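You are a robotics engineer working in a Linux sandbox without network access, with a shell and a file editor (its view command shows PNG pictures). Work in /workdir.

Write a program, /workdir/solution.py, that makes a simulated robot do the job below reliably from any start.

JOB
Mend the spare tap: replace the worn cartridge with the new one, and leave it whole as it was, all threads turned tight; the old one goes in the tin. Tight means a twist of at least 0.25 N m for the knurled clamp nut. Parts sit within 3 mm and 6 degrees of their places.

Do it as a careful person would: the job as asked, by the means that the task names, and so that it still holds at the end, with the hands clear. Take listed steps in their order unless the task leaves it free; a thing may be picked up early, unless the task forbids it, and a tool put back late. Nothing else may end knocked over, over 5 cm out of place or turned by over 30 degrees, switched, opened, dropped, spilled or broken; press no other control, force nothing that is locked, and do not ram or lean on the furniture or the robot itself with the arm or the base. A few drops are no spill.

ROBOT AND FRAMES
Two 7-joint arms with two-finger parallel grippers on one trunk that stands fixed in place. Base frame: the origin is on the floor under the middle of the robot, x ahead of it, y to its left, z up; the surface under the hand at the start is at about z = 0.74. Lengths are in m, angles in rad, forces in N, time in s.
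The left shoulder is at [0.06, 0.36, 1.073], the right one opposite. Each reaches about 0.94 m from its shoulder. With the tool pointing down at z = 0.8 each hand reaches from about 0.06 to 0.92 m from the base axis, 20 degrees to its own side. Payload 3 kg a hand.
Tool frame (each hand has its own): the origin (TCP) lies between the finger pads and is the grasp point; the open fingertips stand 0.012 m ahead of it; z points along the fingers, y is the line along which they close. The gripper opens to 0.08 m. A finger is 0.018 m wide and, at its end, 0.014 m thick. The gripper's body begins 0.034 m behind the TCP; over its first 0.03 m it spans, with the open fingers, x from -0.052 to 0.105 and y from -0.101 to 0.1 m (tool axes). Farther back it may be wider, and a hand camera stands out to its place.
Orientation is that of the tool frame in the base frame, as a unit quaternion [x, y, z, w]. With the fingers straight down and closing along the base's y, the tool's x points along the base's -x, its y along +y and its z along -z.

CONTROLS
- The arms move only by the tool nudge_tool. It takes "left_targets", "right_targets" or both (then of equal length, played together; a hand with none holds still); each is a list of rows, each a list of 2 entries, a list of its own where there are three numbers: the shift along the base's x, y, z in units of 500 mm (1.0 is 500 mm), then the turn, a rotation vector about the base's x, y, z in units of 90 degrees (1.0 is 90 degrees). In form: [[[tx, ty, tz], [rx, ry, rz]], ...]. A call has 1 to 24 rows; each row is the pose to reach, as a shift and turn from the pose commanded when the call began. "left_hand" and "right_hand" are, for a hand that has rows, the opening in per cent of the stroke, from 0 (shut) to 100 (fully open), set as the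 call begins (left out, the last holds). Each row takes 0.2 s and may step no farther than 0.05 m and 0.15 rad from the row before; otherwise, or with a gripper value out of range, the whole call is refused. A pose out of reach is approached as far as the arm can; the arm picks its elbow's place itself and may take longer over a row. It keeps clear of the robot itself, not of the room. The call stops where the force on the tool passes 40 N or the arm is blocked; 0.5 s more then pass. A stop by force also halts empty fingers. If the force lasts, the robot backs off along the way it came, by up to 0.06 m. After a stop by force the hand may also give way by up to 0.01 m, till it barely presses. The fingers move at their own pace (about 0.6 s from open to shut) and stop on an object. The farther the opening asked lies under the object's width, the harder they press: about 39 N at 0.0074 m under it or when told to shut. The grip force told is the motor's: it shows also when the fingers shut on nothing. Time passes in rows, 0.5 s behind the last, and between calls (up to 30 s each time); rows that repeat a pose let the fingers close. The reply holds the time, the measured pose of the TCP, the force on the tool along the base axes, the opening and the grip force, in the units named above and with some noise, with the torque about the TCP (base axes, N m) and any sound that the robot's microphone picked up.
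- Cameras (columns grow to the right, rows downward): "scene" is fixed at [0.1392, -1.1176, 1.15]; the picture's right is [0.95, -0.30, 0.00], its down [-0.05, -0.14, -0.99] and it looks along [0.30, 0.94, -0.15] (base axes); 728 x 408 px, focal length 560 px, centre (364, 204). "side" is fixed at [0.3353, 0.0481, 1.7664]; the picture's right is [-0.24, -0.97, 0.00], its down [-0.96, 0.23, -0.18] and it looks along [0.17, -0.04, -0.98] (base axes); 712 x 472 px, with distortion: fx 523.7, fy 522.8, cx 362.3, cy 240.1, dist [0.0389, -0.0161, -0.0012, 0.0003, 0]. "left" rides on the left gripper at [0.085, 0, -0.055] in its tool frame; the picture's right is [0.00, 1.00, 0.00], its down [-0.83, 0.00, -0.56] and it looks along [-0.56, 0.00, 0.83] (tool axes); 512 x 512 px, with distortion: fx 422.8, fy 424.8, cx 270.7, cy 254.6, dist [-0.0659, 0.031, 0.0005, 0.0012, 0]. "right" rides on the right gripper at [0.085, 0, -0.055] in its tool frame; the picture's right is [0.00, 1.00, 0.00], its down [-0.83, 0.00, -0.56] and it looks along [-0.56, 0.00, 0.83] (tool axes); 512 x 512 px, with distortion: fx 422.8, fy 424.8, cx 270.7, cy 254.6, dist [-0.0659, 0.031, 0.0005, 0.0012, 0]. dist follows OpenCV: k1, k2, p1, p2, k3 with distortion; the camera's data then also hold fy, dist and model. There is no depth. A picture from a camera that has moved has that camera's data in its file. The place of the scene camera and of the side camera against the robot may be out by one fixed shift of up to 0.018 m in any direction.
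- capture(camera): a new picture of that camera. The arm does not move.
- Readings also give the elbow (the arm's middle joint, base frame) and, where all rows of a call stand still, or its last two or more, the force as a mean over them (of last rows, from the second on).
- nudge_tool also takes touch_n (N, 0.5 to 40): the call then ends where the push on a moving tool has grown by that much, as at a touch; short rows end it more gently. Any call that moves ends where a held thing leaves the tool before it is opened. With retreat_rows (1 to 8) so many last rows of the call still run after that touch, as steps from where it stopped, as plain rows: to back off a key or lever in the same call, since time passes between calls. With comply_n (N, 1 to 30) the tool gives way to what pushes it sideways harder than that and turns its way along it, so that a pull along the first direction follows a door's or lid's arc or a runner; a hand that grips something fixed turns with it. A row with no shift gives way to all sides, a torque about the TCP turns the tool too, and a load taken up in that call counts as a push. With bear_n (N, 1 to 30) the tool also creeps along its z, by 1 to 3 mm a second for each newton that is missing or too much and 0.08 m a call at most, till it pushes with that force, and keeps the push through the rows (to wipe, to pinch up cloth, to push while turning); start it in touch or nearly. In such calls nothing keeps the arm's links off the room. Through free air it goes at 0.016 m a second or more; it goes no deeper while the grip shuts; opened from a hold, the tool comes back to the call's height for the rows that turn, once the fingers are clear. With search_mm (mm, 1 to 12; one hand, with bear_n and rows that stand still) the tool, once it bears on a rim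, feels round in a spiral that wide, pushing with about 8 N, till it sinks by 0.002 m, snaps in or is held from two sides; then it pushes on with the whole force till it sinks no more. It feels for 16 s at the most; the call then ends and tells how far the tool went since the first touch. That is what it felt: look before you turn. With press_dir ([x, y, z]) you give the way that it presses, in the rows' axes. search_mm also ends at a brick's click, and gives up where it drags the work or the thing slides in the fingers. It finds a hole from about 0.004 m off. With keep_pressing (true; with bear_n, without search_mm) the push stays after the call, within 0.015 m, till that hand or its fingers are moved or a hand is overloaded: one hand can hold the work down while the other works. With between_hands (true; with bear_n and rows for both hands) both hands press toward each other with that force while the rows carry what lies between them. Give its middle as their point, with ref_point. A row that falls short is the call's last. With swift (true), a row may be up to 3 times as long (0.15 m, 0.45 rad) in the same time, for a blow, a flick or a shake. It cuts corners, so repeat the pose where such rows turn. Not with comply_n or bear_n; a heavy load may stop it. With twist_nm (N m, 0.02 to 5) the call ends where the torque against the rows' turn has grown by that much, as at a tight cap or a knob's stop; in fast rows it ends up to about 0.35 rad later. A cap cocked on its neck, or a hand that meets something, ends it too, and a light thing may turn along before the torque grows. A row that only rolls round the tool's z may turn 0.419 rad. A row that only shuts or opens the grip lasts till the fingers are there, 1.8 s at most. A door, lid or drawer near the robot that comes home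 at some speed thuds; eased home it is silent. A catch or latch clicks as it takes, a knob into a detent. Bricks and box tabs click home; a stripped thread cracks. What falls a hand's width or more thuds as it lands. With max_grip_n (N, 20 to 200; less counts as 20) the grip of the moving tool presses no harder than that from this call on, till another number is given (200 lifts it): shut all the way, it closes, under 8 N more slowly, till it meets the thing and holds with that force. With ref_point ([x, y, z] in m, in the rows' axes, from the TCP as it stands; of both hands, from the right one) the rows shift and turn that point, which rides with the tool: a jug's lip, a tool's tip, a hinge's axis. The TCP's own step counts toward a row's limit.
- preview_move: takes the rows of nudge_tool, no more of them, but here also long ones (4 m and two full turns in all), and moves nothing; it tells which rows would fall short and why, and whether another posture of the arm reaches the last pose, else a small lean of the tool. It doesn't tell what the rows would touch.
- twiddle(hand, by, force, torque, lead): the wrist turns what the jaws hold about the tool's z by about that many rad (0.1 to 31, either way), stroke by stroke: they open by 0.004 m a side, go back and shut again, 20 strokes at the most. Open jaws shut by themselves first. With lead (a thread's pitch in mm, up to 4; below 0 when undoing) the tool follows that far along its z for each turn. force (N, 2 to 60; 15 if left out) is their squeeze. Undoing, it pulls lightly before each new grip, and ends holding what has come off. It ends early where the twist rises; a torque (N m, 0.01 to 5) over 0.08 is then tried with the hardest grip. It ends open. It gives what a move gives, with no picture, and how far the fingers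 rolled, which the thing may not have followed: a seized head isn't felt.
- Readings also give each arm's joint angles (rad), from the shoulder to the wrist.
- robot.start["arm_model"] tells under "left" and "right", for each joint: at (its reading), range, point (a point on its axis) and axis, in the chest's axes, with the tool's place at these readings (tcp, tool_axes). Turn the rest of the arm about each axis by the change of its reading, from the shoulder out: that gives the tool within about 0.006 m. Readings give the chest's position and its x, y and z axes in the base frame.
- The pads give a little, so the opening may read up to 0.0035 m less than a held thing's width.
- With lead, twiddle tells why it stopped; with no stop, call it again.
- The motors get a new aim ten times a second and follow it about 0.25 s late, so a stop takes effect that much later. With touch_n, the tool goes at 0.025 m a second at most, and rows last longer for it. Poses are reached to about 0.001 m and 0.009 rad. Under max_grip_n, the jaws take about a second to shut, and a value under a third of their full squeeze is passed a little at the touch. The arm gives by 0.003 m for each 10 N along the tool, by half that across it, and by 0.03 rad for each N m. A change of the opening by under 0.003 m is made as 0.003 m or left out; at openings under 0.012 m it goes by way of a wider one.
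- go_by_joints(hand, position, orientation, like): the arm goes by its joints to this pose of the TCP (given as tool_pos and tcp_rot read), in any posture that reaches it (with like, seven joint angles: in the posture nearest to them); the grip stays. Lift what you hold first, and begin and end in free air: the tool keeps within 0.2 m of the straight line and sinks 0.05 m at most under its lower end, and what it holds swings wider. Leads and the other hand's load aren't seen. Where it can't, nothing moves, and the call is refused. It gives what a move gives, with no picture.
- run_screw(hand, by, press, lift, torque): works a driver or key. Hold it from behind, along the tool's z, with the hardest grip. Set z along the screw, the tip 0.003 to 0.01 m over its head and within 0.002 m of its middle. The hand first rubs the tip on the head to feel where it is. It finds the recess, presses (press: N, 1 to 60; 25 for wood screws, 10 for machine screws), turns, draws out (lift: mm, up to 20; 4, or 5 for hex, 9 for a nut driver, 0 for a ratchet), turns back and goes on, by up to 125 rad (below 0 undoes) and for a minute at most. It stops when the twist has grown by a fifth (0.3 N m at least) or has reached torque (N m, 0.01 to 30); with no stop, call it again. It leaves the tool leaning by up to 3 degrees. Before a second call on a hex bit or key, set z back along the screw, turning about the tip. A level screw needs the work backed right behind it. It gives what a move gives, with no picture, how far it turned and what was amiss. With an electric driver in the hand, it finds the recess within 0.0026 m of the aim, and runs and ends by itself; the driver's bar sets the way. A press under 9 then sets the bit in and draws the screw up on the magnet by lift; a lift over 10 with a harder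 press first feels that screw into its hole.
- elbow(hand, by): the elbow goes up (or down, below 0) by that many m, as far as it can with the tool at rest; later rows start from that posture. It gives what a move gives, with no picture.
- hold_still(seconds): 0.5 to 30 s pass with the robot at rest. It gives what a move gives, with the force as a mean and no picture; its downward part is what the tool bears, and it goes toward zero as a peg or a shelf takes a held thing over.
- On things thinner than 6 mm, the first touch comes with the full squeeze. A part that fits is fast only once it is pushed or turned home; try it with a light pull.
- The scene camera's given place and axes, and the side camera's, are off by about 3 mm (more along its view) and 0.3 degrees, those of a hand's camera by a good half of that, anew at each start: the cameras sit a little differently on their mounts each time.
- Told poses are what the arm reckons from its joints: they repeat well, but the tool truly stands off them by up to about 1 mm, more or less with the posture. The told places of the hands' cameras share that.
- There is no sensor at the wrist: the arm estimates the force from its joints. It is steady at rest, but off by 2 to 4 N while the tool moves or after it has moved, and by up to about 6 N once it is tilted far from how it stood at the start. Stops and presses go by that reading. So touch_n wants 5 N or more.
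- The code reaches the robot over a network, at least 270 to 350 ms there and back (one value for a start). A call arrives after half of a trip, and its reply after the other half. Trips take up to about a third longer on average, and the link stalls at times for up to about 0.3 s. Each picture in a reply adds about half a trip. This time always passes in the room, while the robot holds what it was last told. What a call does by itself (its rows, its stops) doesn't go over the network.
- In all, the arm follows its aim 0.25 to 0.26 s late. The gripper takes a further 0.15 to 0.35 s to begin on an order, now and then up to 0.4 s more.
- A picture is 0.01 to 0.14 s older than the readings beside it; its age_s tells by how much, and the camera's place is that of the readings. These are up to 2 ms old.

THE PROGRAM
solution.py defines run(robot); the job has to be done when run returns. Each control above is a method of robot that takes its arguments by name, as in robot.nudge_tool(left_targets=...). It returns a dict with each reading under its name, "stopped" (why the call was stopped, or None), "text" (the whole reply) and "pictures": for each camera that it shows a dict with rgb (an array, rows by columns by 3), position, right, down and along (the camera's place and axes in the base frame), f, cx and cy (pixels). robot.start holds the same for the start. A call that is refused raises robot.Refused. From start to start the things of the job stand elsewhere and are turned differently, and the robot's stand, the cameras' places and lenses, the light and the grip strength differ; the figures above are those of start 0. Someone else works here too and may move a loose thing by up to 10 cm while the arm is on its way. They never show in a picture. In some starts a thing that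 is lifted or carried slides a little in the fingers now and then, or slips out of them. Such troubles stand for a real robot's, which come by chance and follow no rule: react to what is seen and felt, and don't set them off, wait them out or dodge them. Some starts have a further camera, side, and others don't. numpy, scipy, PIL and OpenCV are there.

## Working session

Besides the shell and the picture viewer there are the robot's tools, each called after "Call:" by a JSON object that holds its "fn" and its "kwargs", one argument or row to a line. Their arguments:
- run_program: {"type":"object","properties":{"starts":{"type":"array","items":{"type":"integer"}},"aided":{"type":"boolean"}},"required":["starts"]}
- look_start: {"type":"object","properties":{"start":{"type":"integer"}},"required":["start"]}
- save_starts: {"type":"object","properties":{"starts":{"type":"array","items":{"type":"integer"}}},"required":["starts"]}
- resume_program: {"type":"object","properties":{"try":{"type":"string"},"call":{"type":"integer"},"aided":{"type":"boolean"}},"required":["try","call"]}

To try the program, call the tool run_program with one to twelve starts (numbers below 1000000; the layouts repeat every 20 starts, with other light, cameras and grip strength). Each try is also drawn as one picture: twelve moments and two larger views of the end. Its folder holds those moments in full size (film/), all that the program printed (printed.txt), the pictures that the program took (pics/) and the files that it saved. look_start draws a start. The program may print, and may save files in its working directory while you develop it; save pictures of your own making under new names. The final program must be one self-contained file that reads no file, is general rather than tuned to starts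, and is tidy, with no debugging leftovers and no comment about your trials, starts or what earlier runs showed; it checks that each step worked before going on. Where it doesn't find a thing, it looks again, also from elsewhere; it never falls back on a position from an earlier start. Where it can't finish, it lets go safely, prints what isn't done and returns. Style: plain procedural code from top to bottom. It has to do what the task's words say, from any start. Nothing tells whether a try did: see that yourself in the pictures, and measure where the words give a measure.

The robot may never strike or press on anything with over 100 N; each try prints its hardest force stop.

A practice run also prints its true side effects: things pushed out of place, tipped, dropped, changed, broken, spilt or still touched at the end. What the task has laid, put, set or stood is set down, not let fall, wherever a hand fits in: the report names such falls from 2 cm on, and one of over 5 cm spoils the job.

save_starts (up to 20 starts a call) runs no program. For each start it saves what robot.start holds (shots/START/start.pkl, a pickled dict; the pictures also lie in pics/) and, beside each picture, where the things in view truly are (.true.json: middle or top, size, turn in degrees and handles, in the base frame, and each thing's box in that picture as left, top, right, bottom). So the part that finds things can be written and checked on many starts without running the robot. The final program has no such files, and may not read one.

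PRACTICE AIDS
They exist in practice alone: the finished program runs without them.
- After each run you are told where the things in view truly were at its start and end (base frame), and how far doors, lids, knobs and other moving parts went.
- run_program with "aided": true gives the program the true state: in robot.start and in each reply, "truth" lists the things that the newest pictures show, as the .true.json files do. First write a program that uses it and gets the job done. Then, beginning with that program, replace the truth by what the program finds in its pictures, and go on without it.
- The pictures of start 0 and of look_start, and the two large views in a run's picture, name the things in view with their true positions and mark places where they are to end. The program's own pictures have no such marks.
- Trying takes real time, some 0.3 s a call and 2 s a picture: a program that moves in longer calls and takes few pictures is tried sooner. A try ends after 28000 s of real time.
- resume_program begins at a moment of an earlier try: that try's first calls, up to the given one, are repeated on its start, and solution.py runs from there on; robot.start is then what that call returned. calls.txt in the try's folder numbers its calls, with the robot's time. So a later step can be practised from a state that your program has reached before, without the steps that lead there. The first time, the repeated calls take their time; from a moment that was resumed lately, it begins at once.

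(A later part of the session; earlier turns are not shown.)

```bash
cd /workdir; sed -n 860,1320p dev/main.py; cat dev/dbg.py
```

```text
    option = first_reachable(options, 0.04)
    if not option:
        raise GiveUp(f'there is no room to grip the {LABEL[name]} where it lies')
    return option[1:]


def pitch_in_hand(hand):
    x, _, z = HELD[hand]['grip'][:3, 2]
    return np.arctan2(x, -z)


def free_spots(name):
    """Places on the bench that are well away from everything, best first."""
    tap = WHERE['tap'][:3, 3]
    spots = spots_near(tap, 0.2, step=0.01)
    gap = np.min([distance(others(), spots + UP * z) for z in (0.005, 0.025, 0.05, 0.07)] + [room(spots) - 0.015], 0)
    score = np.minimum(gap, 0.085) - 0.1 * norm(spots - tap) - (norm(spots - tap) > 0.2) - (gap < RADIUS[name] + 0.008)
    score -= in_tin(spots)
    return [(20 * (score.max() - score[i]), spots[i]) for i in np.argsort(-score)[:40:2] if score[i] > -0.5]


def in_tin(points):
    return (np.abs(apply(np.linalg.inv(WHERE['tin']), points)[..., :2]) < [0.052, 0.042]).all(-1)


def plan_set_down(hand):
    """The hand's state that rests the held part on the bench, as upright as can be, or the worn cartridge in the tin."""
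    name, pitch = HELD[hand]['name'], pitch_in_hand(hand)
    period = np.pi / 2 if name == 'worn' else np.pi
    lean = np.clip(pitch - period * np.round(pitch / period * 0.95), -0.82, 0.82) if abs(pitch) < 2 else wrap(pitch - np.pi)
    spots = [(0, WHERE['tin'][:3, 3] + UP * 0.004)] if name == 'worn' else free_spots(name)
    shape, points, options = others(), hand_points(opening_for(HELD[hand]['width'])), []
    for yaw in np.radians(np.arange(0, 360, 15)) + heading(WHERE['tin']):
        tool = turned(yaw, lean * (abs(lean) > 0.03)) @ DOWN
        part = rim_points(name, tool @ HELD[hand]['grip'])
        foot = np.array([*middle(name, tool @ HELD[hand]['grip'])[:2], part[:, 2].min()])
        for cost, spot in spots:
            state, awkward = strain(hand, frame(spot - foot) @ tool)
            if awkward < np.inf:
                cost += crowding(apply(tool, points) + spot - foot, shape) + crowding(part + spot - foot, shape, 0)
                if name == 'lever':
                    gap = np.minimum(distance(shape, part + spot - foot), room(part + spot - foot)).min()
                    cost += 20 * max(0, 0.05 - gap)
                options.append((cost + awkward, hand, state))
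    option = first_reachable(options, 0.02)
    return option and option[2]


# ---------------------------------------------------------------- handling

def close_on(hand, name, width):
    """Shut the fingers; whether they met something of the width expected."""
    return abs(grip(hand, 0, 22 if name == 'dome' else 100) - width + 0.001) < 0.003


def take_hold(hand, name):
    HELD[hand] = dict(name=name, grip=np.linalg.inv(measured(hand)) @ WHERE.pop(name), width=reading(hand, 'grip_width'))


def reach_for(name):
    """Bring a hand to the part and shut it; returns the hand."""
    for _ in range(7):
        hand, goal, width = plan_grasp(name)
        hold = np.linalg.inv(WHERE[name]) @ tool_pose(goal)
        back = apply(np.linalg.inv(tool_pose(goal)), rim_points(name, WHERE[name]))[:, 2].min()
        missed = travel(hand, backed(goal, 0.026 - back), opening_for(width)) or not track(name, [look(hand)])
        if not missed:
            exact = state_of(WHERE[name] @ hold, goal[5])
            if norm(exact[:3] - goal[:3]) > 0.006:
                continue
            move(hand, shifted(AIM[hand], exact[:3] - goal[:3], exact[5] - goal[5]))
            missed = lower(hand, exact) or not track(name, [look(hand)])
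        if not missed:
            seen = (WHERE[name] @ hold)[:3, 3]
            missed = norm(seen - exact[:3]) > 0.004
        if not missed:
            creep(hand, seen, 0.0008)
            if close_on(hand, name, width):
                return hand
            grip(hand, opening_for(width))
        move(hand, backed(AIM[hand], 0.04), 0.01)
        search(name)
    raise GiveUp(f'the {LABEL[name]} could not be gripped')


def wind_back(hand, yaw):
    grip(hand, 2 * RADIUS['nut'] + 0.012)
    move(hand, altered(AIM[hand], yaw=yaw), turn=0.38)
    grip(hand, 0, 200)


def turn_nut(hand, angle, turn, **limits):
    """Turn the gripped nut, following its thread; returns why the turn ended early, or None."""
    before = AIM[hand][5]
    why = move(hand, shifted(AIM[hand], UP * PITCH * angle / (2 * np.pi), angle), turn=turn, **limits)
    height = WHERE['nut'][2, 3] + PITCH * (AIM[hand][5] - before) / (2 * np.pi)
    WHERE['nut'] = WHERE['tap'] @ frame(UP * (np.clip(height - TABLE, SEAT['nut'], SEAT['nut'] + 0.0047)))
    return why


def comes_free(hand):
    """Pull lightly; whether what the hand grips comes along."""
    start, height = AIM[hand], measured(hand)[2, 3]
    move(hand, shifted(start, UP * 0.004), 0.002, rest=2)
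    if measured(hand)[2, 3] > height + 0.0025:
        WHERE['nut'] = frame(UP * (measured(hand)[2, 3] - height)) @ WHERE['nut']
        return True
    move(hand, start)
    return False


def unscrew(hand):
    for _ in range(10):
        if WHERE['nut'][2, 3] > TABLE + SEAT['nut'] + 0.003 and comes_free(hand):
            return
        wind_back(hand, mid_yaw(hand, AIM[hand]) - STROKE / 2)
        turn_nut(hand, STROKE, 0.38)
    raise GiveUp('the clamp nut does not come off its thread')


def pick_up(name):
    """Grip the part and draw it clear of what it sits on; returns the hand."""
    for _ in range(3):
        hand = reach_for(name)
        if name == 'nut' and on_tap(name):
            unscrew(hand)
        take_hold(hand, name)
        if not move(hand, backed(AIM[hand], 0.04), 0.005):
            look_in_hand(hand)
            return hand
        let_go(hand)
        search(name)
    raise GiveUp(f'the {LABEL[name]} is stuck')


def clings(hand, name):
    """Whether the part has gone along with one of the opened fingers."""
    view = look(hand)
    tool = view['tool']
    poses = [fit(SHAPE[name], frame(tool[:3, 1] * aside) @ WHERE[name], [view], (0.002, 0.002, 0.002, 0.02, 0.02, 0), 0.002, others(name))
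             for aside in (0, PLAY / 2, -PLAY / 2)]
    pose = max(poses, key=lambda pose: merit(name, pose, [view]))
    return merit(name, pose, [view]) > SURE and abs((pose - WHERE[name])[:3, 3] @ tool[:3, 1]) > 0.004


def let_go(hand, length=0.05):
    """Open the fingers and draw them back from the part."""
    held = HELD.pop(hand)
    name = held['name']
    WHERE[name] = levelled(name, measured(hand) @ held['grip'])
    for _ in range(4):
        grip(hand, opening_for(held['width']))
        if name != 'dome' or abs(WHERE[name][2, 2]) < 0.99 or not clings(hand, name):
            break
        grip(hand, held['width'] - 0.005, 20)
    move(hand, backed(AIM[hand], length), 0.01, rest=1)


def set_down(hand):
    """Stand the held part on a free place of the bench, or put the worn cartridge in the tin."""
    name = HELD[hand]['name']
    hover = 0.036 if name == 'worn' else 0.02
    for _ in range(4):
        goal = plan_set_down(hand)
        if goal is None:
            raise GiveUp(f'there is no place in reach to put the {LABEL[name]}')
        blocked = travel(hand, shifted(goal, UP * hover))
        view, pose = look_in_hand(hand)
        if name == 'worn' and not blocked:
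            tin = WHERE['tin']
            blocked = not track('tin', [past_load(view)]) or norm((WHERE['tin'] - tin)[:3, 3]) > 0.008
        if not blocked:
            floor = TABLE + 0.004 * (name == 'worn')
            lower(hand, shifted(AIM[hand], UP * (floor - 0.005 - rim_points(name, pose)[:, 2].min())), 0.003, 7)
            if rim_points(name, look_in_hand(hand)[1])[:, 2].min() < floor + 0.004:
                let_go(hand)
                confirm(name, hand)
                return
        move(hand, shifted(AIM[hand], UP * 0.03), 0.01)
        for other in [other for other in LABEL if other in WHERE and WHERE[other][2, 3] < TABLE + 0.04]:
            if not track(other, orbit(hand, WHERE[other][:3, 3], 0.27, 2)):
                search(other)
    raise GiveUp(f'the {LABEL[name]} could not be set down')


def hand_over(giver):
    """Pass the held part to the other hand, which takes it by its top; returns that hand."""
    name, taker = HELD[giver]['name'], OTHER[giver]
    lying = frame((0.42, -0.04 * SIDE[giver], 1.04), (-SIDE[giver] * np.pi / 2, 0, 0)) @ frame(-UP * HEIGHT[name] / 2)
    tools = [lying @ turned(spin) @ np.linalg.inv(HELD[giver]['grip']) for spin in np.radians(np.arange(0, 360, 15))]
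    states = [state_of(tool, 0.0) for tool in tools]
    option = first_reachable([(norm(state[3:5]) + 0.3 * abs(state[5] - SIDE[giver] * 0.8), giver, state) for state in states], 0)
    if not option or travel(giver, option[2]):
        raise GiveUp(f'the {LABEL[name]} cannot be held out to the other hand')
    pose = look_in_hand(giver)[1]
    shape = placed([block(*box) for box in hand_boxes(HELD[giver]['width'])], measured(giver))
    options = []
    for spin in spins(name):
        hold, width = grasp(name, spin, 0)
        state = state_of(pose @ hold, 0.0)
        gap = distance(shape, apply(pose @ hold, hand_points(width))).min()
        options.append((abs(state[5] - SIDE[taker] * 0.4) - 600 * min(gap, 0.012) if gap > -0.001 else np.inf, taker, state))
    option = first_reachable(options, 0.1, alone=False)
    if not option:
        raise GiveUp(f'the other hand cannot take the {LABEL[name]}')
    goal = option[2]
    travel(taker, backed(goal, 0.1), opening_for(width))
    move(taker, backed(goal, 0.045), 0.02, rest=1)
    view = look(taker)
    seen = fit(SHAPE[name], pose, [view], (0.002, 0.002, 0.002, 0.02, 0.02, 0.02), 0.003, shape)
    if lower(taker, shifted(goal, middle(name, seen) - middle(name, pose)), force=14) or not close_on(taker, name, width):
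        grip(taker, opening_for(width))
        move(taker, backed(goal, 0.1), 0.02)
        return giver
    opening = opening_for(HELD.pop(giver)['width'])
    WHERE[name] = seen
    take_hold(taker, name)
    grip(giver, opening)
    move(giver, backed(AIM[giver], 0.11), 0.015)
    look_in_hand(use(taker))
    return taker


def fetch(name):
    """Get the part into a hand so that it hangs straight below it; returns the hand."""
    for _ in range(5):
        hand = pick_up(name)
        pitch = abs(pitch_in_hand(hand))
        if pitch > (0.9 if name == 'new' else 2.95):
            hand = hand_over(hand)
        foot = HELD[hand]['grip'][:3, 3]
        if abs(pitch_in_hand(hand)) < 0.1 and abs(foot[0]) < 0.008:
            return hand
        set_down(hand)
    raise GiveUp(f'the {LABEL[name]} could not be stood upright')


def put_on(hand):
    """Lower the held part onto its place on the tap and let it go; false if it would not go on."""
    name = HELD[hand]['name']
    tap, held = WHERE['tap'][:3, 3], HELD[hand]
    centre, lean = mid_yaw(hand, tap), pitch_in_hand(hand)
    yaw = np.clip(AIM[hand][5], centre - 2, centre + 2)
    if name == 'lever':
        yaw = centre + wrap(STATE['lever yaw'] - heading(DOWN @ held['grip']) - centre)
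    tool = turned(yaw, lean * (abs(lean) > 0.025)) @ DOWN
    if travel(use(hand), state_of(frame(tap + UP * ENTRY[name] - (tool @ held['grip'])[:3, 3]) @ tool, yaw)):
        return False
    seat = TABLE + SEAT[name] + 0.0045 * (name == 'nut')
    for attempt in range(4):
        for _ in range(4):
            view, pose = look_in_hand(hand)
            miss = (tap_seen([past_load(view)]) - pose)[:3, 3] * [1, 1, 0]
            twist = wrap(STATE['lever yaw'] - heading(pose)) * (name == 'lever')
            if norm(miss) < 0.0005 and abs(twist) < 0.02:
                break
            move(hand, shifted(AIM[hand], miss, twist), rest=1)
        for _ in range(2):
            lower(hand, shifted(AIM[hand], UP * (seat - 0.004 - pose[2, 3])), 0.003)
            pose = look_in_hand(hand)[1]
            if pose[2, 3] < seat + 0.003:
                let_go(hand)
                WHERE[name] = frame((*tap[:2], seat), UP * heading(pose))
                return True
            move(hand, shifted(AIM[hand], -UP * 0.004), 0.002, rest=1)
            pose = measured(hand) @ held['grip']
        move(hand, shifted(AIM[hand], UP * (TABLE + ENTRY[name] + 0.002 - pose[2, 3])), 0.005, rest=1)
    return False


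def cartridge_offset(hand):
    """Where the tap's axis is by this hand's reckoning, and how far the new cartridge stands off it."""
    views = orbit(hand, WHERE['tap'][:3, 3], 0.165)
    tap = tap_seen(views, ('new',))
    pose = fit(CARTRIDGE, tap @ frame(UP * SEAT['new']), views, (0.001, 0.001, 0.001, 0.002, 0.002, 0), 0.0012, others('new'))
    if merit('new', pose, views) < SURE or abs((pose - tap)[2, 3] - SEAT['new']) > 0.0025:
        return tap[:3, 3], None
    return tap[:3, 3], (apply(pose, UP * 0.055) - apply(tap, UP * 0.12)) * [1, 1, 0]


def centre_cartridge():
    """Stand the loose cartridge in the middle of its bore, where the lever will fit it; false if it is not seated there."""
    hand = nearest_hand(WHERE['tap'][:3, 3])
    for attempt in range(6):
        axis, offset = cartridge_offset(hand)
        if offset is None or norm(offset) < 0.00022 + 0.00003 * attempt:
            return offset is not None
        centre = mid_yaw(hand, axis)
        yaw = centre + wrap(2 * (np.arctan2(offset[0], -offset[1]) - centre)) / 2
        goal = np.array([*axis[:2], TABLE + SEAT['new'] + GRIP['new'], 0, 0, yaw])
        travel(hand, goal, 0.022)
        closing = tool_pose(goal)[:3, 1]
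        for _ in range(12):
            miss = (axis - measured(hand)[:3, 3]) @ closing
            if abs(miss) < 0.00012:
                break
            move(hand, shifted(AIM[hand], 0.6 * miss * closing), rest=1)
        grip(hand, 0, 20)
        grip(hand, 0.022)
    return True


def screw_on():
    """Turn the nut down its thread till it is tight; whether it is, and seated."""
    hand = reach_for('nut')
    move(hand, shifted(AIM[hand], -UP * 0.0015))
    for _ in range(9):
        wind_back(hand, mid_yaw(hand, AIM[hand]) + STROKE / 2)
        if turn_nut(hand, -STROKE, 0.2, twist_nm=TIGHT):
            break
    for _ in range(5):
        turn_nut(hand, -0.04, 0.02, rest=3)
        twist = reading(hand, 'ft_torque')[2]
        if twist > TIGHT:
            break
    grip(hand, opening_for(2 * RADIUS['nut']))
    move(hand, backed(AIM[hand], 0.045), 0.01)
    views = orbit(hand, WHERE['tap'][:3, 3], 0.165, 3)
    tap = tap_seen(views, ('nut',))
    pose = fit(SHAPE['nut'], WHERE['nut'], views, (0.001, 0.001, 0.003, 0.03, 0.03, 0), 0.002, others('nut'))
    height = (pose - tap)[2, 3]
    WHERE['nut'] = WHERE['tap'] @ frame(UP * height)
    return twist > 0.35 and merit('nut', pose, views) > SURE and height < SEAT['nut'] + 0.0015


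def clamp():
    """Tighten the nut on a cartridge that stands in the middle."""
    for attempt in range(4):
        if not screw_on():
            return False
        offset = cartridge_offset(nearest_hand(WHERE['tap'][:3, 3]))[1]
        if attempt == 3 or offset is not None and norm(offset) < 0.0004:
            break
        hand = reach_for('nut')
        wind_back(hand, mid_yaw(hand, AIM[hand]) - STROKE / 2)
        turn_nut(hand, STROKE / 2, 0.2)
        grip(hand, opening_for(2 * RADIUS['nut']))
        centre_cartridge()
    return True


def press_home(name):
    """Push the dome or the lever down with the fingertips till it snaps; whether it did and sits as it should."""
    tap = WHERE['tap'][:3, 3]
    hand, top = use(nearest_hand(tap)), TABLE + SEAT[name] + HEIGHT[name] + 0.012
    above = np.array([*tap[:2], top + 0.02, 0, 0, heading(WHERE['tap'])])
    above[5] = np.clip(above[5], mid_yaw(hand, tap) - 2, mid_yaw(hand, tap) + 2)
    travel(hand, above, 0.012 if name == 'lever' else 0.028)
    for _ in range(2):
        lower(hand, altered(AIM[hand], z=top - 0.011), 0.0015, 28)
        move(hand, altered(AIM[hand], z=top + 0.02), 0.005, rest=1)
        if STATE['snapped']:
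            break
    grip(hand, 0.08)
    views = orbit(hand, tap, 0.19, 3)
    pose = fit(SHAPE[name], WHERE[name], views, (0.001, 0.001, 0.002, 0.05, 0.05, 0.1 * (name == 'lever')), 0.002, others(name))
    if merit(name, pose, views) < SURE:
        search(name)
        return False
    WHERE[name] = levelled(name, pose)
    twist = wrap(heading(pose) - STATE['lever yaw']) * (name == 'lever')
    return STATE['snapped'] and pose[2, 3] < TABLE + SEAT[name] + 0.002 and pose[2, 2] > np.cos(0.045) and abs(twist) < 0.06


# ---------------------------------------------------------------- the job

def out_of_the_way(name):
    points = rim_points(name, WHERE[name])
    low = points[:, 2].min() < TABLE + 0.008
    if name == 'worn':
        return low and in_tin(middle(name, WHERE[name]))
    return low and distance(others(name), points).min() > 0.005 and not in_tin(points).any()


def lay_aside(name):
    """Take the part off the tap and put it on the bench, or the worn cartridge in the tin."""
    for _ in range(8):
        if out_of_the_way(name):
            return
        try:
            set_down(pick_up(name))
        except Dropped as lost:
            recover(*lost.args)
    raise GiveUp(f'the {LABEL[name]} could not be put aside')


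def fit_on(name):
    """Put the part on the tap and make it fast."""
    fasten = {'new': centre_cartridge, 'nut': clamp}.get(name, lambda: press_home(name))
    ready = False
    for _ in range(8):
        try:
            if not ready:
                hand = fetch(name)
                STATE['snapped'] = False
                if not put_on(hand):
                    set_down(hand)
                    continue
            if fasten():
                return
            ready = False
            search(name)
        except Dropped as lost:
            recover(*lost.args)
            ready = name != 'lever' and on_tap(name)
    raise GiveUp(f'the {LABEL[name]} could not be made fast')


def recover(name):
    """After a part has slipped from the fingers: lift the hands clear and find it."""
    for hand in SIDE:
        if norm(AIM[hand][3:5]) > 1:
            move(hand, backed(AIM[hand], 0.1), 0.02)
    WHERE[name] = frame((*WHERE[name][:2, 3], TABLE))
    for hand in SIDE:
        if norm(AIM[hand] - IDLE[hand]) > 0.05:
            move(hand, altered(AIM[hand], z=max(AIM[hand][2], TABLE + 0.3)), 0.03)
            grip(hand, 0.08)
    search(name)


def withdraw():
    """Put down what the hands hold, and take them out of the way."""
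    for hand in SIDE:
        try:
            if hand in HELD:
                set_down(hand)
        except (Dropped, GiveUp):
            if hand in HELD:
                lower(hand, altered(AIM[hand], z=TABLE))
                let_go(hand)
    for hand in sorted(SIDE, key=lambda hand: -norm(AIM[hand] - IDLE[hand])):
        grip(hand, max(reading(hand, 'grip_width'), min(0.08, reading(hand, 'grip_width') + PLAY)))
        travel(hand, IDLE[hand])


def run(robot):
    for table in (STATE, HELD, WHERE):
        table.clear()
    STATE.update(robot=robot, reply=robot.start, snapped=False)
    for hand in SIDE:
        AIM[hand], MOUNT[hand] = state_of(measured(hand), 0.0), np.eye(4)
    steps = [(f'take off the {LABEL[name]}', lay_aside, name) for name in ('lever', 'dome', 'nut')]
    steps += [('put the worn cartridge in the tin', lay_aside, 'worn')]
    steps += [(f'fit the {LABEL[name]}', fit_on, name) for name in ('new', 'nut', 'dome', 'lever')]
    try:
        survey()
        while steps:
            _, action, name = steps[0]
            action(name)
            steps.pop(0)
        print('The tap is mended, and the worn cartridge is in the tin.')
    except (GiveUp, Dropped, robot.Refused) as trouble:
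        print(f'Stopped: {trouble}. Not done: {", ".join(step[0] for step in steps)}.')
    try:
        withdraw()
    except (GiveUp, Dropped, robot.Refused) as trouble:
        print(f'The hands could not be taken out of the way: {trouble}.')


# ======== debugging add-on
import pickle, time, traceback
np.set_printoptions(suppress=True, precision=4, linewidth=200)
_N = {'lever': 'spare tap lever', 'dome': 'dome cover', 'nut': 'knurled clamp nut', 'worn': 'worn cartridge', 'new': 'new cartridge', 'tin': 'tin'}
_D = dict(n=0, truth={}, depth=0, log=open('log.txt', 'w'))
def _p(*a): print('  ' * _D['depth'], *a, file=_D['log'], flush=True)
def _pose(P): return '%s tilt %.1f yaw %.1f' % (np.round(P[:3, 3], 4), np.degrees(angle_between(UP, P[:3, 2])), np.degrees(heading(P)))
def _true(name):
    t = _D['truth'].get(_N.get(name))
    return '' if not t else 'TRUE %s foot %.3f tilt %s yaw %s' % (t['centre'], t['foot_top_z'][0], t['tilt'], t['yaw'] + 90)
def _fmt(x):
    if isinstance(x, np.ndarray): return _pose(x) if x.shape == (4, 4) else str(np.round(x, 4)) if x.size < 8 else 'arr%s' % (x.shape,)
    if isinstance(x, dict): return 'v%s' % x.get('n', '')
    if isinstance(x, (list, tuple)): return '[' + ', '.join(_fmt(y) for y in x[:6]) + (' ..%d' % len(x) if len(x) > 6 else '') + ']'
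    if isinstance(x, float): return '%.4f' % x
    return str(x)
def _wrap(name, enter=True, after=None):
    f = globals()[name]
    def g(*a, **k):
        if enter: _p('>', name, *[_fmt(x) for x in a], 't=%.0f' % STATE['reply']['time_s'])
        _D['depth'] += enter; t = time.process_time()
        try: r = f(*a, **k)
        except Exception as e:
            _p('!! %s in %s: %s' % (type(e).__name__, name, e)); raise
        finally: _D['depth'] -= enter
        _p('<' if enter else '=', name, *([] if enter else [_fmt(x) for x in a[:1]]), '->', _fmt(r), after(a, r) if after else '', 'cpu %.1f' % (time.process_time() - t) if time.process_time() - t > 1 else '')
        return r
    globals()[name] = g
_move = move
def move(hand, goal, *a, **k):
    try: return _move(hand, goal, *a, **k)
    finally:
        r = STATE['reply']; e = state_of(measured(hand), AIM[hand][5]) - AIM[hand]
        extra = [l for l in r['text'].split('\n') if not l.startswith(('left_', 'right_', 'time_s', 'chest')) and 'joints allow' not in l and 'as was asked' not in l]
        _p('mv', hand[0], np.round(AIM[hand], 4), 'e', np.round(e[:3] * 1000, 1), np.round(np.degrees(e[3:]), 1), 'F', r[hand + '_force'], 'Tz', r[hand + '_ft_torque'][2], 'w', r[hand + '_grip_width'], 'j7', r[hand + '_joint angles'][6], *(['!!'] + [x[:110] for x in extra] if extra else []))
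def look(hand):
    r = STATE['robot'].capture(camera=hand); pic = r['pictures'][hand]
    for t in r.get('truth', []): _D['truth'][t['name']] = t
    _D['n'] += 1
    v = make_view(pic, hand, measured(hand), reading(hand, 'grip_width')); v['n'] = _D['n']
    pickle.dump(dict(pic=dict(pic, rgb=None), png=cv2.imencode('.png', pic['rgb'])[1], truth=r.get('truth', []), hand=hand, tool=measured(hand), w=reading(hand, 'grip_width'),
                     WHERE=WHERE, HELD=HELD, MOUNT=MOUNT, AIM=AIM, t=STATE['reply']['time_s'], extra={k: STATE[k] for k in STATE if k not in ('robot', 'reply', 'map')}), open('v%03d.pkl' % _D['n'], 'wb'))
    return v
_merit = merit
def merit(name, pose, views):
    _D['merit'] = m = _merit(name, pose, views); _D['merits'] = _D.get('merits', [])[-1:] + [round(float(m), 2)]
    return m
_map = map_bench
def map_bench(views):
    _map(views); pickle.dump(STATE['map'], open('map.pkl', 'wb'))
    for h in SIDE: _p('MOUNT', h, np.round(MOUNT[h][:3, 3] * 1000, 1), np.round(np.degrees(Rot.from_matrix(MOUNT[h][:3, :3]).as_rotvec()), 2))
    for n in WHERE: _p(n, _pose(WHERE[n]), _true(n))
for _n in 'survey lay_aside fit_on recover pick_up reach_for unscrew set_down hand_over fetch put_on centre_cartridge screw_on clamp press_home withdraw let_go'.split(): _wrap(_n)
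_wrap('search', after=lambda a, r: '%s %s' % (_pose(WHERE[a[0]]), _true(a[0])))
_wrap('track', False, lambda a, r: 'v%d merit %.2f %s %s' % (_D['n'], _D['merit'], _pose(WHERE[a[0]]), _true(a[0])))
_wrap('look_in_hand', False, lambda a, r: 'merit %s grip %s pitch %.1f %s' % (_D['merits'], np.round(HELD[a[0]]['grip'][:3, 3] * 1000, 1), np.degrees(pitch_in_hand(a[0])), _true(HELD[a[0]]['name'])))
for _n in 'best_poses plan_grasp plan_set_down tap_seen clings reachable'.split(): _wrap(_n, False)
_wrap('cartridge_offset', False, lambda a, r: 'merit %.2f off %s' % (_D['merit'], None if r[1] is None else np.round(r[1] * 1000, 2)))
_run = run
def run(robot):
    try: _run(robot)
    except Exception:
        _p(traceback.format_exc()); print(traceback.format_exc()[-900:])
```

```bash
cd /workdir; ls runs/023_start0 | head -20; wc runs/023_start0/log.txt; grep -v ' mv ' runs/023_start0/log.txt | grep -v reachable | cut -c1-230 | head -230
```

```text
calls.txt
film
film.png
log.txt
map.pkl
pics
printed.txt
solution.py
v001.pkl
v002.pkl
v003.pkl
v004.pkl
v005.pkl
v006.pkl
v007.pkl
v008.pkl
v009.pkl
v010.pkl
v011.pkl
v012.pkl
  458  9380 50271 runs/023_start0/log.txt
 > survey t=0
   = track lever -> True v16 merit 0.64 [ 0.5329 -0.0501  0.8632] tilt 0.1 yaw -0.4 TRUE [0.5, -0.05, 0.876] foot 0.863 tilt 0 yaw 0.0 
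   = best_poses new -> [[0.6343, [ 0.4275 -0.037   0.7396] tilt 0.0 yaw -0.1], [0.6341, [ 0.4275 -0.037   0.7396] tilt 0.0 yaw -0.0], [0.6338, [ 0.4275 -0.037   0.7396] tilt 0.0 yaw 0.0]]  cpu 1.7
   = best_poses tin -> [[0.3934, [0.6411 0.0688 0.716 ] tilt 0.0 yaw 179.3], [0.3839, [0.6412 0.0688 0.716 ] tilt 0.0 yaw -0.8], [0.3311, [0.6317 0.079  0.716 ] tilt 0.0 yaw 89.2]]  cpu 11.3
   MOUNT left [-1.8  0.6 -2.4] [-0.05 -0.11 -0.03]
   MOUNT right [-0.5  0.7 -1.7] [0.22 0.14 0.05]
   tap [ 0.5328 -0.0501  0.74  ] tilt 0.0 yaw -0.1 
   worn [ 0.5328 -0.0501  0.805 ] tilt 0.0 yaw -0.1 
   nut [ 0.5328 -0.0501  0.827 ] tilt 0.0 yaw -0.1 
   dome [ 0.5328 -0.0501  0.823 ] tilt 0.0 yaw -0.1 TRUE [0.533, -0.05, 0.842] foot 0.823 tilt 0 yaw 0.0
   lever [ 0.5329 -0.0501  0.8632] tilt 0.1 yaw -0.4 TRUE [0.5, -0.05, 0.876] foot 0.863 tilt 0 yaw 0.0
   new [ 0.4275 -0.037   0.7396] tilt 0.0 yaw -0.1 TRUE [0.429, -0.037, 0.776] foot 0.740 tilt 0 yaw -61.0
   tin [0.6411 0.0688 0.716 ] tilt 0.0 yaw 179.3 TRUE [0.642, 0.069, 0.753] foot 0.740 tilt 0 yaw -1.0
 < survey -> None  cpu 21.7
 > lay_aside lever t=56
   > pick_up lever t=56
     > reach_for lever t=56
       = plan_grasp lever -> [right, [ 0.5329 -0.0501  0.8802 -0.0005  0.0008 -0.0066], 0.0360]  
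       = track lever -> True v17 merit 0.65 [ 0.5332 -0.0502  0.8628] tilt 0.0 yaw -0.1 TRUE [0.5, -0.05, 0.876] foot 0.863 tilt 0 yaw 0.0 
       = track lever -> True v18 merit 0.60 [ 0.5334 -0.05    0.8629] tilt 0.0 yaw -0.1 TRUE [0.5, -0.05, 0.876] foot 0.863 tilt 0 yaw 0.0 
     < reach_for -> right  
     = look_in_hand right -> [v19, [ 0.5335 -0.0503  0.9024] tilt 0.3 yaw 0.1] merit [0.55, 0.51] grip [-0.9 -0.  17. ] pitch 0.2 TRUE [0.499, -0.05, 0.916] foot 0.903 tilt 0 yaw 0.0 
   < pick_up -> right  
   > set_down right t=82
     = plan_set_down right -> [ 0.4921 -0.1807  0.757   0.     -0.      0.7727]  
     = look_in_hand right -> [v20, [ 0.4921 -0.18    0.7607] tilt 0.1 yaw 44.3] merit [0.53, 0.51] grip [-0.6  0.1 16.9] pitch -0.2 TRUE [0.468, -0.203, 0.774] foot 0.761 tilt 0 yaw 44.0 
     = look_in_hand right -> [v21, [ 0.4926 -0.1801  0.7396] tilt 0.2 yaw 44.2] merit [0.56, 0.52] grip [-0.4  0.1 16.8] pitch -0.1 TRUE [0.469, -0.203, 0.753] foot 0.740 tilt 0 yaw 44.0 
     > let_go right t=96
     < let_go -> None  
     = track lever -> True v22 merit 0.72 [ 0.4924 -0.1806  0.7398] tilt 0.0 yaw 44.0 TRUE [0.469, -0.203, 0.753] foot 0.740 tilt 0 yaw 44.0 
   < set_down -> None  cpu 1.2
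 < lay_aside -> None  cpu 1.8
 > lay_aside dome t=100
   > pick_up dome t=100
     > reach_for dome t=100
       = plan_grasp dome -> [right, [ 0.5328 -0.0501  0.8465 -0.      0.      0.9116], 0.0570]  
       = track dome -> True v23 merit 0.65 [ 0.5329 -0.0501  0.823 ] tilt 0.0 yaw -0.1 TRUE [0.533, -0.05, 0.842] foot 0.823 tilt 0 yaw 0.0 
       = track dome -> True v24 merit 0.65 [ 0.533  -0.0501  0.8229] tilt 0.0 yaw -0.1 TRUE [0.533, -0.05, 0.842] foot 0.823 tilt 0 yaw 0.0 
     < reach_for -> right  
     = look_in_hand right -> [v25, [ 0.5331 -0.0496  0.8625] tilt 0.2 yaw -0.1] merit [0.5, 0.18] grip [-0.6  0.1 23.8] pitch -0.2 TRUE [0.533, -0.05, 0.882] foot 0.863 tilt 0 yaw 0.0 
   < pick_up -> right  
   > set_down right t=116
     = plan_set_down right -> [ 0.4928  0.0892  0.764   0.     -0.      1.2963]  
     = look_in_hand right -> [v26, [0.493  0.0891 0.76  ] tilt 0.5 yaw 21.5] merit [0.49, 0.11] grip [-0.3  0.2 23.4] pitch 0.0 TRUE [0.493, 0.089, 0.779] foot 0.760 tilt 0 yaw 22.0 
     = look_in_hand right -> [v27, [0.4938 0.0896 0.7399] tilt 0.2 yaw 21.6] merit [0.54, 0.16] grip [ 0.  -0.1 23.4] pitch -0.3 TRUE [0.494, 0.09, 0.759] foot 0.740 tilt 0 yaw 22.0 
     > let_go right t=131
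       = clings right -> False  
     < let_go -> None  
     = track dome -> True v29 merit 0.57 [0.4936 0.0892 0.7398] tilt 0.0 yaw 21.6 TRUE [0.494, 0.09, 0.759] foot 0.740 tilt 0 yaw 22.0 
   < set_down -> None  cpu 1.4
 < lay_aside -> None  cpu 2.2
 > lay_aside nut t=136
   > pick_up nut t=136
     > reach_for nut t=136
       = plan_grasp nut -> [right, [ 0.5328 -0.0501  0.847  -0.      0.      0.9116], 0.0490]  
       = track nut -> True v30 merit 0.64 [ 0.5324 -0.0508  0.827 ] tilt 0.0 yaw -0.1 TRUE [0.533, -0.05, 0.839] foot 0.827 tilt 0 yaw 0.0 
       = track nut -> True v31 merit 0.63 [ 0.5325 -0.0508  0.8273] tilt 0.0 yaw -0.1 TRUE [0.533, -0.05, 0.839] foot 0.827 tilt 0 yaw 0.0 
     < reach_for -> right  
     > unscrew right t=149
     < unscrew -> None  
     = look_in_hand right -> [v32, [ 0.5351 -0.05    0.8759] tilt 0.2 yaw -0.3] merit [0.63, 0.63] grip [ 1.7 -0.4 19.7] pitch -0.1 TRUE [0.534, -0.05, 0.887] foot 0.875 tilt 0 yaw 66.0 
   < pick_up -> right  
   > set_down right t=205
     = plan_set_down right -> [ 0.4017 -0.1388  0.7597  0.     -0.      2.0817]  
     = look_in_hand right -> [v33, [ 0.4033 -0.1404  0.7602] tilt 0.3 yaw -86.5] merit [0.61, 0.46] grip [ 1.9  0.1 19.8] pitch -0.2 TRUE [0.403, -0.139, 0.772] foot 0.759 tilt 0 yaw -20.0 
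     = look_in_hand right -> [v34, [ 0.4033 -0.1409  0.7408] tilt 0.2 yaw -86.5] merit [0.57, 0.33] grip [ 1.8 -0.  19.6] pitch -0.2 TRUE [0.403, -0.14, 0.753] foot 0.740 tilt 0 yaw -20.0 
     > let_go right t=221
     < let_go -> None  
     = track nut -> True v35 merit 0.69 [ 0.403  -0.1401  0.7403] tilt 0.1 yaw -86.5 TRUE [0.403, -0.14, 0.753] foot 0.740 tilt 0 yaw -20.0 
   < set_down -> None  cpu 1.2
 < lay_aside -> None  cpu 2.1
 > lay_aside worn t=225
   > pick_up worn t=225
     > reach_for worn t=225
       = plan_grasp worn -> [right, [ 0.5328 -0.0501  0.871  -0.      0.      0.9116], 0.0095]  
       = track worn -> True v36 merit 0.63 [ 0.533  -0.05    0.8049] tilt 0.0 yaw -0.1 TRUE [0.533, -0.05, 0.841] foot 0.805 tilt 0 yaw 0.0 
       = track worn -> True v37 merit 0.62 [ 0.5332 -0.05    0.8047] tilt 0.0 yaw -0.1 TRUE [0.533, -0.05, 0.841] foot 0.805 tilt 0 yaw 0.0 
     < reach_for -> right  
     = look_in_hand right -> [v38, [ 0.5334 -0.0492  0.845 ] tilt 0.2 yaw -0.1] merit [0.6, 0.38] grip [ 0.3  0.4 65.9] pitch -0.2 TRUE [0.533, -0.049, 0.881] foot 0.845 tilt 0 yaw 0.0 
   < pick_up -> right  cpu 1.1
   > set_down right t=240
     = plan_set_down right -> [ 0.6416  0.0687  0.7856  0.     -0.      0.7727]  
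     = look_in_hand right -> [v39, [0.6422 0.0695 0.7564] tilt 0.6 yaw -8.2] merit [0.57, 0.61] grip [ 0.8  0.2 65.7] pitch -0.0 TRUE [0.642, 0.069, 0.792] foot 0.756 tilt 0 yaw -8.0 
     = track tin -> True v39 merit 0.52 [0.6421 0.0727 0.7162] tilt 0.1 yaw 179.1 TRUE [0.642, 0.069, 0.753] foot 0.740 tilt 0 yaw -1.0 
     = look_in_hand right -> [v40, [0.644  0.0703 0.7446] tilt 2.8 yaw -8.2] merit [0.57, 0.32] grip [-1.5  0.2 65. ] pitch 2.4 TRUE [0.643, 0.069, 0.78] foot 0.744 tilt 0 yaw -8.0 
     > let_go right t=254
     < let_go -> None  
     = track worn -> True v41 merit 0.62 [0.6419 0.0684 0.7444] tilt 0.0 yaw -8.2 TRUE [0.642, 0.069, 0.78] foot 0.744 tilt 0 yaw -8.0 
   < set_down -> None  
 < lay_aside -> None  cpu 1.7
 > fit_on new t=258
   > fetch new t=258
     > pick_up new t=258
       > reach_for new t=258
         = plan_grasp new -> [right, [ 0.4275 -0.037   0.8056 -0.     -0.      0.6313], 0.0095]  
         = track new -> True v42 merit 0.72 [ 0.4287 -0.0367  0.7395] tilt 0.1 yaw -0.1 TRUE [0.429, -0.037, 0.776] foot 0.740 tilt 0 yaw -61.0 
         = track new -> True v43 merit 0.69 [ 0.4288 -0.0366  0.7396] tilt 0.2 yaw -0.1 TRUE [0.429, -0.037, 0.776] foot 0.740 tilt 0 yaw -61.0 
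       < reach_for -> right  
       = look_in_hand right -> [v44, [ 0.4292 -0.037   0.7791] tilt 0.4 yaw -0.1] merit [0.65, 0.65] grip [ 0.9  0.6 65.8] pitch -0.0 TRUE [0.429, -0.037, 0.815] foot 0.779 tilt 0 yaw -61.0 
     < pick_up -> right  cpu 1.2
   < fetch -> right  cpu 1.2
   > put_on right t=275
     = look_in_hand right -> [v45, [ 0.534  -0.05    0.8466] tilt 0.2 yaw -0.0] merit [0.65, 0.38] grip [ 0.9  0.4 65.6] pitch -0.3 TRUE [0.534, -0.05, 0.883] foot 0.847 tilt 0 yaw -61.0 
     = tap_seen [v45] -> [ 0.5323 -0.0504  0.7407] tilt 0.0 yaw 0.0  
     = look_in_hand right -> [v46, [ 0.5328 -0.0506  0.8462] tilt 0.3 yaw -0.1] merit [0.65, 0.65] grip [ 1.2  0.6 66.3] pitch -0.3 TRUE [0.533, -0.051, 0.883] foot 0.847 tilt 0 yaw -61.0 
     = tap_seen [v46] -> [ 0.5324 -0.0504  0.7404] tilt 0.0 yaw -0.0  
     = look_in_hand right -> [v47, [ 0.5318 -0.0501  0.8463] tilt 0.2 yaw -0.1] merit [0.65, 0.34] grip [ 1.1  0.6 65.8] pitch -0.3 TRUE [0.532, -0.05, 0.883] foot 0.847 tilt 0 yaw -61.0 
     = tap_seen [v47] -> [ 0.5323 -0.0502  0.7406] tilt 0.0 yaw 0.0  
     = look_in_hand right -> [v48, [ 0.5316 -0.0509  0.8047] tilt 1.7 yaw -0.1] merit [0.61, 0.33] grip [ 2.8  0.3 65.7] pitch -2.3 TRUE [0.533, -0.05, 0.841] foot 0.805 tilt 0 yaw -61.0 
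     > let_go right t=291
     < let_go -> None  
   < put_on -> True  
   > centre_cartridge t=295
     = tap_seen [v49, v50, v51, v52] -> [ 0.5328 -0.0502  0.7401] tilt 0.1 yaw 0.1  
     = cartridge_offset right -> [[ 0.5328 -0.0502  0.7401], [-0.0005  0.0002 -0.    ]] merit 0.70 off [-0.53  0.23 -0.  ] 
     = tap_seen [v53, v54, v55, v56] -> [ 0.5328 -0.0503  0.7398] tilt 0.1 yaw 0.2  
     = cartridge_offset right -> [[ 0.5328 -0.0503  0.7398], [-0.0005  0.0003  0.    ]] merit 0.69 off [-0.51  0.28  0.  ] 
     = tap_seen [v57, v58, v59, v60] -> [ 0.5327 -0.0503  0.74  ] tilt 0.1 yaw 0.2  
     = cartridge_offset right -> [[ 0.5327 -0.0503  0.74  ], [-0.0002  0.      0.    ]] merit 0.71 off [-0.15  0.02  0.  ] 
   < centre_cartridge -> True  cpu 2.5
 < fit_on -> None  cpu 4.5
 > fit_on nut t=364
   > fetch nut t=364
     > pick_up nut t=364
       > reach_for nut t=364
         = plan_grasp nut -> [right, [ 0.403  -0.1401  0.7603  0.0011  0.0003  2.1261], 0.0490]  
         = track nut -> True v61 merit 0.62 [ 0.4032 -0.1401  0.7407] tilt 0.2 yaw -86.5 TRUE [0.403, -0.14, 0.753] foot 0.740 tilt 0 yaw -20.0 
         = track nut -> True v62 merit 0.61 [ 0.4035 -0.1405  0.7411] tilt 0.2 yaw -86.5 TRUE [0.403, -0.14, 0.753] foot 0.740 tilt 0 yaw -20.0 
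       < reach_for -> right  
       = look_in_hand right -> [v63, [ 0.4038 -0.1408  0.7813] tilt 0.3 yaw -86.5] merit [0.63, 0.44] grip [ 0.8  0.4 18.7] pitch 0.0 TRUE [0.403, -0.14, 0.793] foot 0.780 tilt 0 yaw -20.0 
     < pick_up -> right  
   < fetch -> right  
   > put_on right t=383
     = look_in_hand right -> [v64, [ 0.5338 -0.0495  0.8494] tilt 0.3 yaw -86.5] merit [0.57, 0.18] grip [ 0.6  0.2 18.8] pitch -0.1 TRUE [0.533, -0.048, 0.861] foot 0.849 tilt 0 yaw -20.0 
     = tap_seen [v64] -> [ 0.5329 -0.0503  0.7404] tilt 0.0 yaw 0.2  
     = look_in_hand right -> [v65, [ 0.5325 -0.0499  0.8498] tilt 0.3 yaw -86.5] merit [0.61, 0.2] grip [ 0.5  0.2 18.9] pitch -0.1 TRUE [0.532, -0.049, 0.861] foot 0.849 tilt 0 yaw -20.0 
     = tap_seen [v65] -> [ 0.5329 -0.05    0.7405] tilt 0.0 yaw 0.2  
     = look_in_hand right -> [v66, [ 0.5335 -0.0511  0.832 ] tilt 0.3 yaw -86.5] merit [0.57, 0.19] grip [ 0.8  0.3 19.1] pitch -0.1 TRUE [0.533, -0.05, 0.844] foot 0.831 tilt 0 yaw -21.0 
     > let_go right t=395
     < let_go -> None  
   < put_on -> True  
   > clamp t=400
     > screw_on t=400
       > reach_for nut t=400
         = plan_grasp nut -> [right, [ 0.5328 -0.0501  0.8515  0.      0.      1.0472], 0.0490]  
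         = track nut -> True v67 merit 0.67 [ 0.5322 -0.0507  0.8314] tilt 0.1 yaw -86.5 TRUE [0.533, -0.05, 0.844] foot 0.831 tilt 0 yaw -21.0 
         = track nut -> True v68 merit 0.62 [ 0.5323 -0.0511  0.8315] tilt 0.1 yaw -86.5 TRUE [0.533, -0.05, 0.844] foot 0.831 tilt 0 yaw -21.0 
       < reach_for -> right  
       = tap_seen [v69, v70, v71] -> [ 0.5327 -0.0501  0.7403] tilt 0.1 yaw -0.0  
     < screw_on -> True  cpu 1.4
     = tap_seen [v72, v73, v74, v75] -> [ 0.5328 -0.0502  0.74  ] tilt 0.1 yaw 0.1  
     = cartridge_offset right -> [[ 0.5328 -0.0502  0.74  ], [-0.0001  0.0001 -0.    ]] merit 0.57 off [-0.13  0.09 -0.  ] cpu 1.1
   < clamp -> True  cpu 2.6
 < fit_on -> None  cpu 4.0
 > fit_on dome t=498
   > fetch dome t=498
     > pick_up dome t=498
       > reach_for dome t=498
         = plan_grasp dome -> [left, [ 0.4936  0.0892  0.7633 -0.0002  0.0005 -0.9135], 0.0570]  
         = track dome -> True v76 merit 0.58 [0.4926 0.0896 0.7398] tilt 0.0 yaw 21.6 TRUE [0.494, 0.09, 0.759] foot 0.740 tilt 0 yaw 22.0 
         = track dome -> True v77 merit 0.57 [0.4929 0.0895 0.7398] tilt 0.1 yaw 21.6 TRUE [0.494, 0.09, 0.759] foot 0.740 tilt 0 yaw 22.0 
       < reach_for -> left  
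       = look_in_hand left -> [v78, [0.4916 0.0881 0.7799] tilt 0.3 yaw 21.6] merit [0.47, 0.09] grip [-0.9 -1.  22.6] pitch -0.0 TRUE [0.492, 0.089, 0.798] foot 0.780 tilt 0 yaw 22.0 
     < pick_up -> left  
   < fetch -> left  
   > put_on left t=520
     = look_in_hand left -> [v79, [ 0.5319 -0.05    0.8593] tilt 0.1 yaw 21.6] merit [0.55, 0.55] grip [-0.4 -0.8 23.1] pitch -0.3 TRUE [0.533, -0.049, 0.878] foot 0.860 tilt 0 yaw 22.0 
     = tap_seen [v79] -> [ 0.5316 -0.05    0.7406] tilt 0.1 yaw -0.2  
     = look_in_hand left -> [v80, [ 0.5324 -0.0506  0.8241] tilt 0.2 yaw 21.6] merit [0.63, 0.06] grip [-0.6 -0.8 22.9] pitch -0.5 TRUE [0.533, -0.05, 0.843] foot 0.824 tilt 0 yaw 22.0 
     > let_go left t=532
       = clings left -> False  
     < let_go -> None  
   < put_on -> True  
   > press_home dome t=536
   < press_home -> True  
 < fit_on -> None  cpu 2.2
 > fit_on lever t=563
   > fetch lever t=563
     > pick_up lever t=563
       > reach_for lever t=563
         = plan_grasp lever -> [right, [ 0.4924 -0.1806  0.7568  0.0002  0.0001  0.7673], 0.0360]  
         = track lever -> True v85 merit 0.69 [ 0.4925 -0.1803  0.7398] tilt 0.1 yaw 44.0 TRUE [0.469, -0.203, 0.753] foot 0.740 tilt 0 yaw 44.0 
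         = track lever -> True v86 merit 0.57 [ 0.4923 -0.1802  0.7398] tilt 0.1 yaw 44.2 TRUE [0.469, -0.203, 0.753] foot 0.740 tilt 0 yaw 44.0 
       < reach_for -> right  
       = look_in_hand right -> [v87, [ 0.4914 -0.1803  0.7799] tilt 0.2 yaw 44.6] merit [0.52, 0.54] grip [ 0.4  0.3 16.3] pitch -0.4 TRUE [0.468, -0.203, 0.793] foot 0.780 tilt 0 yaw 45.0 
     < pick_up -> right  
   < fetch -> right  
   > put_on right t=585
     = look_in_hand right -> [v88, [ 0.5337 -0.05    0.8821] tilt 0.5 yaw 0.0] merit [0.54, 0.54] grip [ 0.6 -0.2 16.5] pitch -0.4 TRUE [0.501, -0.05, 0.896] foot 0.882 tilt 0 yaw 0.0 
     = tap_seen [v88] -> [ 0.5331 -0.0502  0.7399] tilt 0.0 yaw 0.0  
     = look_in_hand right -> [v89, [ 0.5331 -0.05    0.8823] tilt 0.5 yaw -0.5] merit [0.54, 0.54] grip [ 0.6 -0.2 16.7] pitch -0.4 TRUE [0.5, -0.049, 0.896] foot 0.883 tilt 0 yaw 0.0 
     = tap_seen [v89] -> [ 0.533  -0.0502  0.74  ] tilt 0.0 yaw 0.3  
     = look_in_hand right -> [v90, [ 0.5334 -0.0495  0.864 ] tilt 0.1 yaw -0.3] merit [0.52, 0.51] grip [ 0.6  0.1 16.6] pitch -0.0 TRUE [0.5, -0.049, 0.878] foot 0.864 tilt 0 yaw 0.0 
     > let_go right t=597
     < let_go -> None  
   < put_on -> True  
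   > press_home lever t=601
   < press_home -> True  
 < fit_on -> None  cpu 1.9
 > withdraw t=621
 < withdraw -> None  
```

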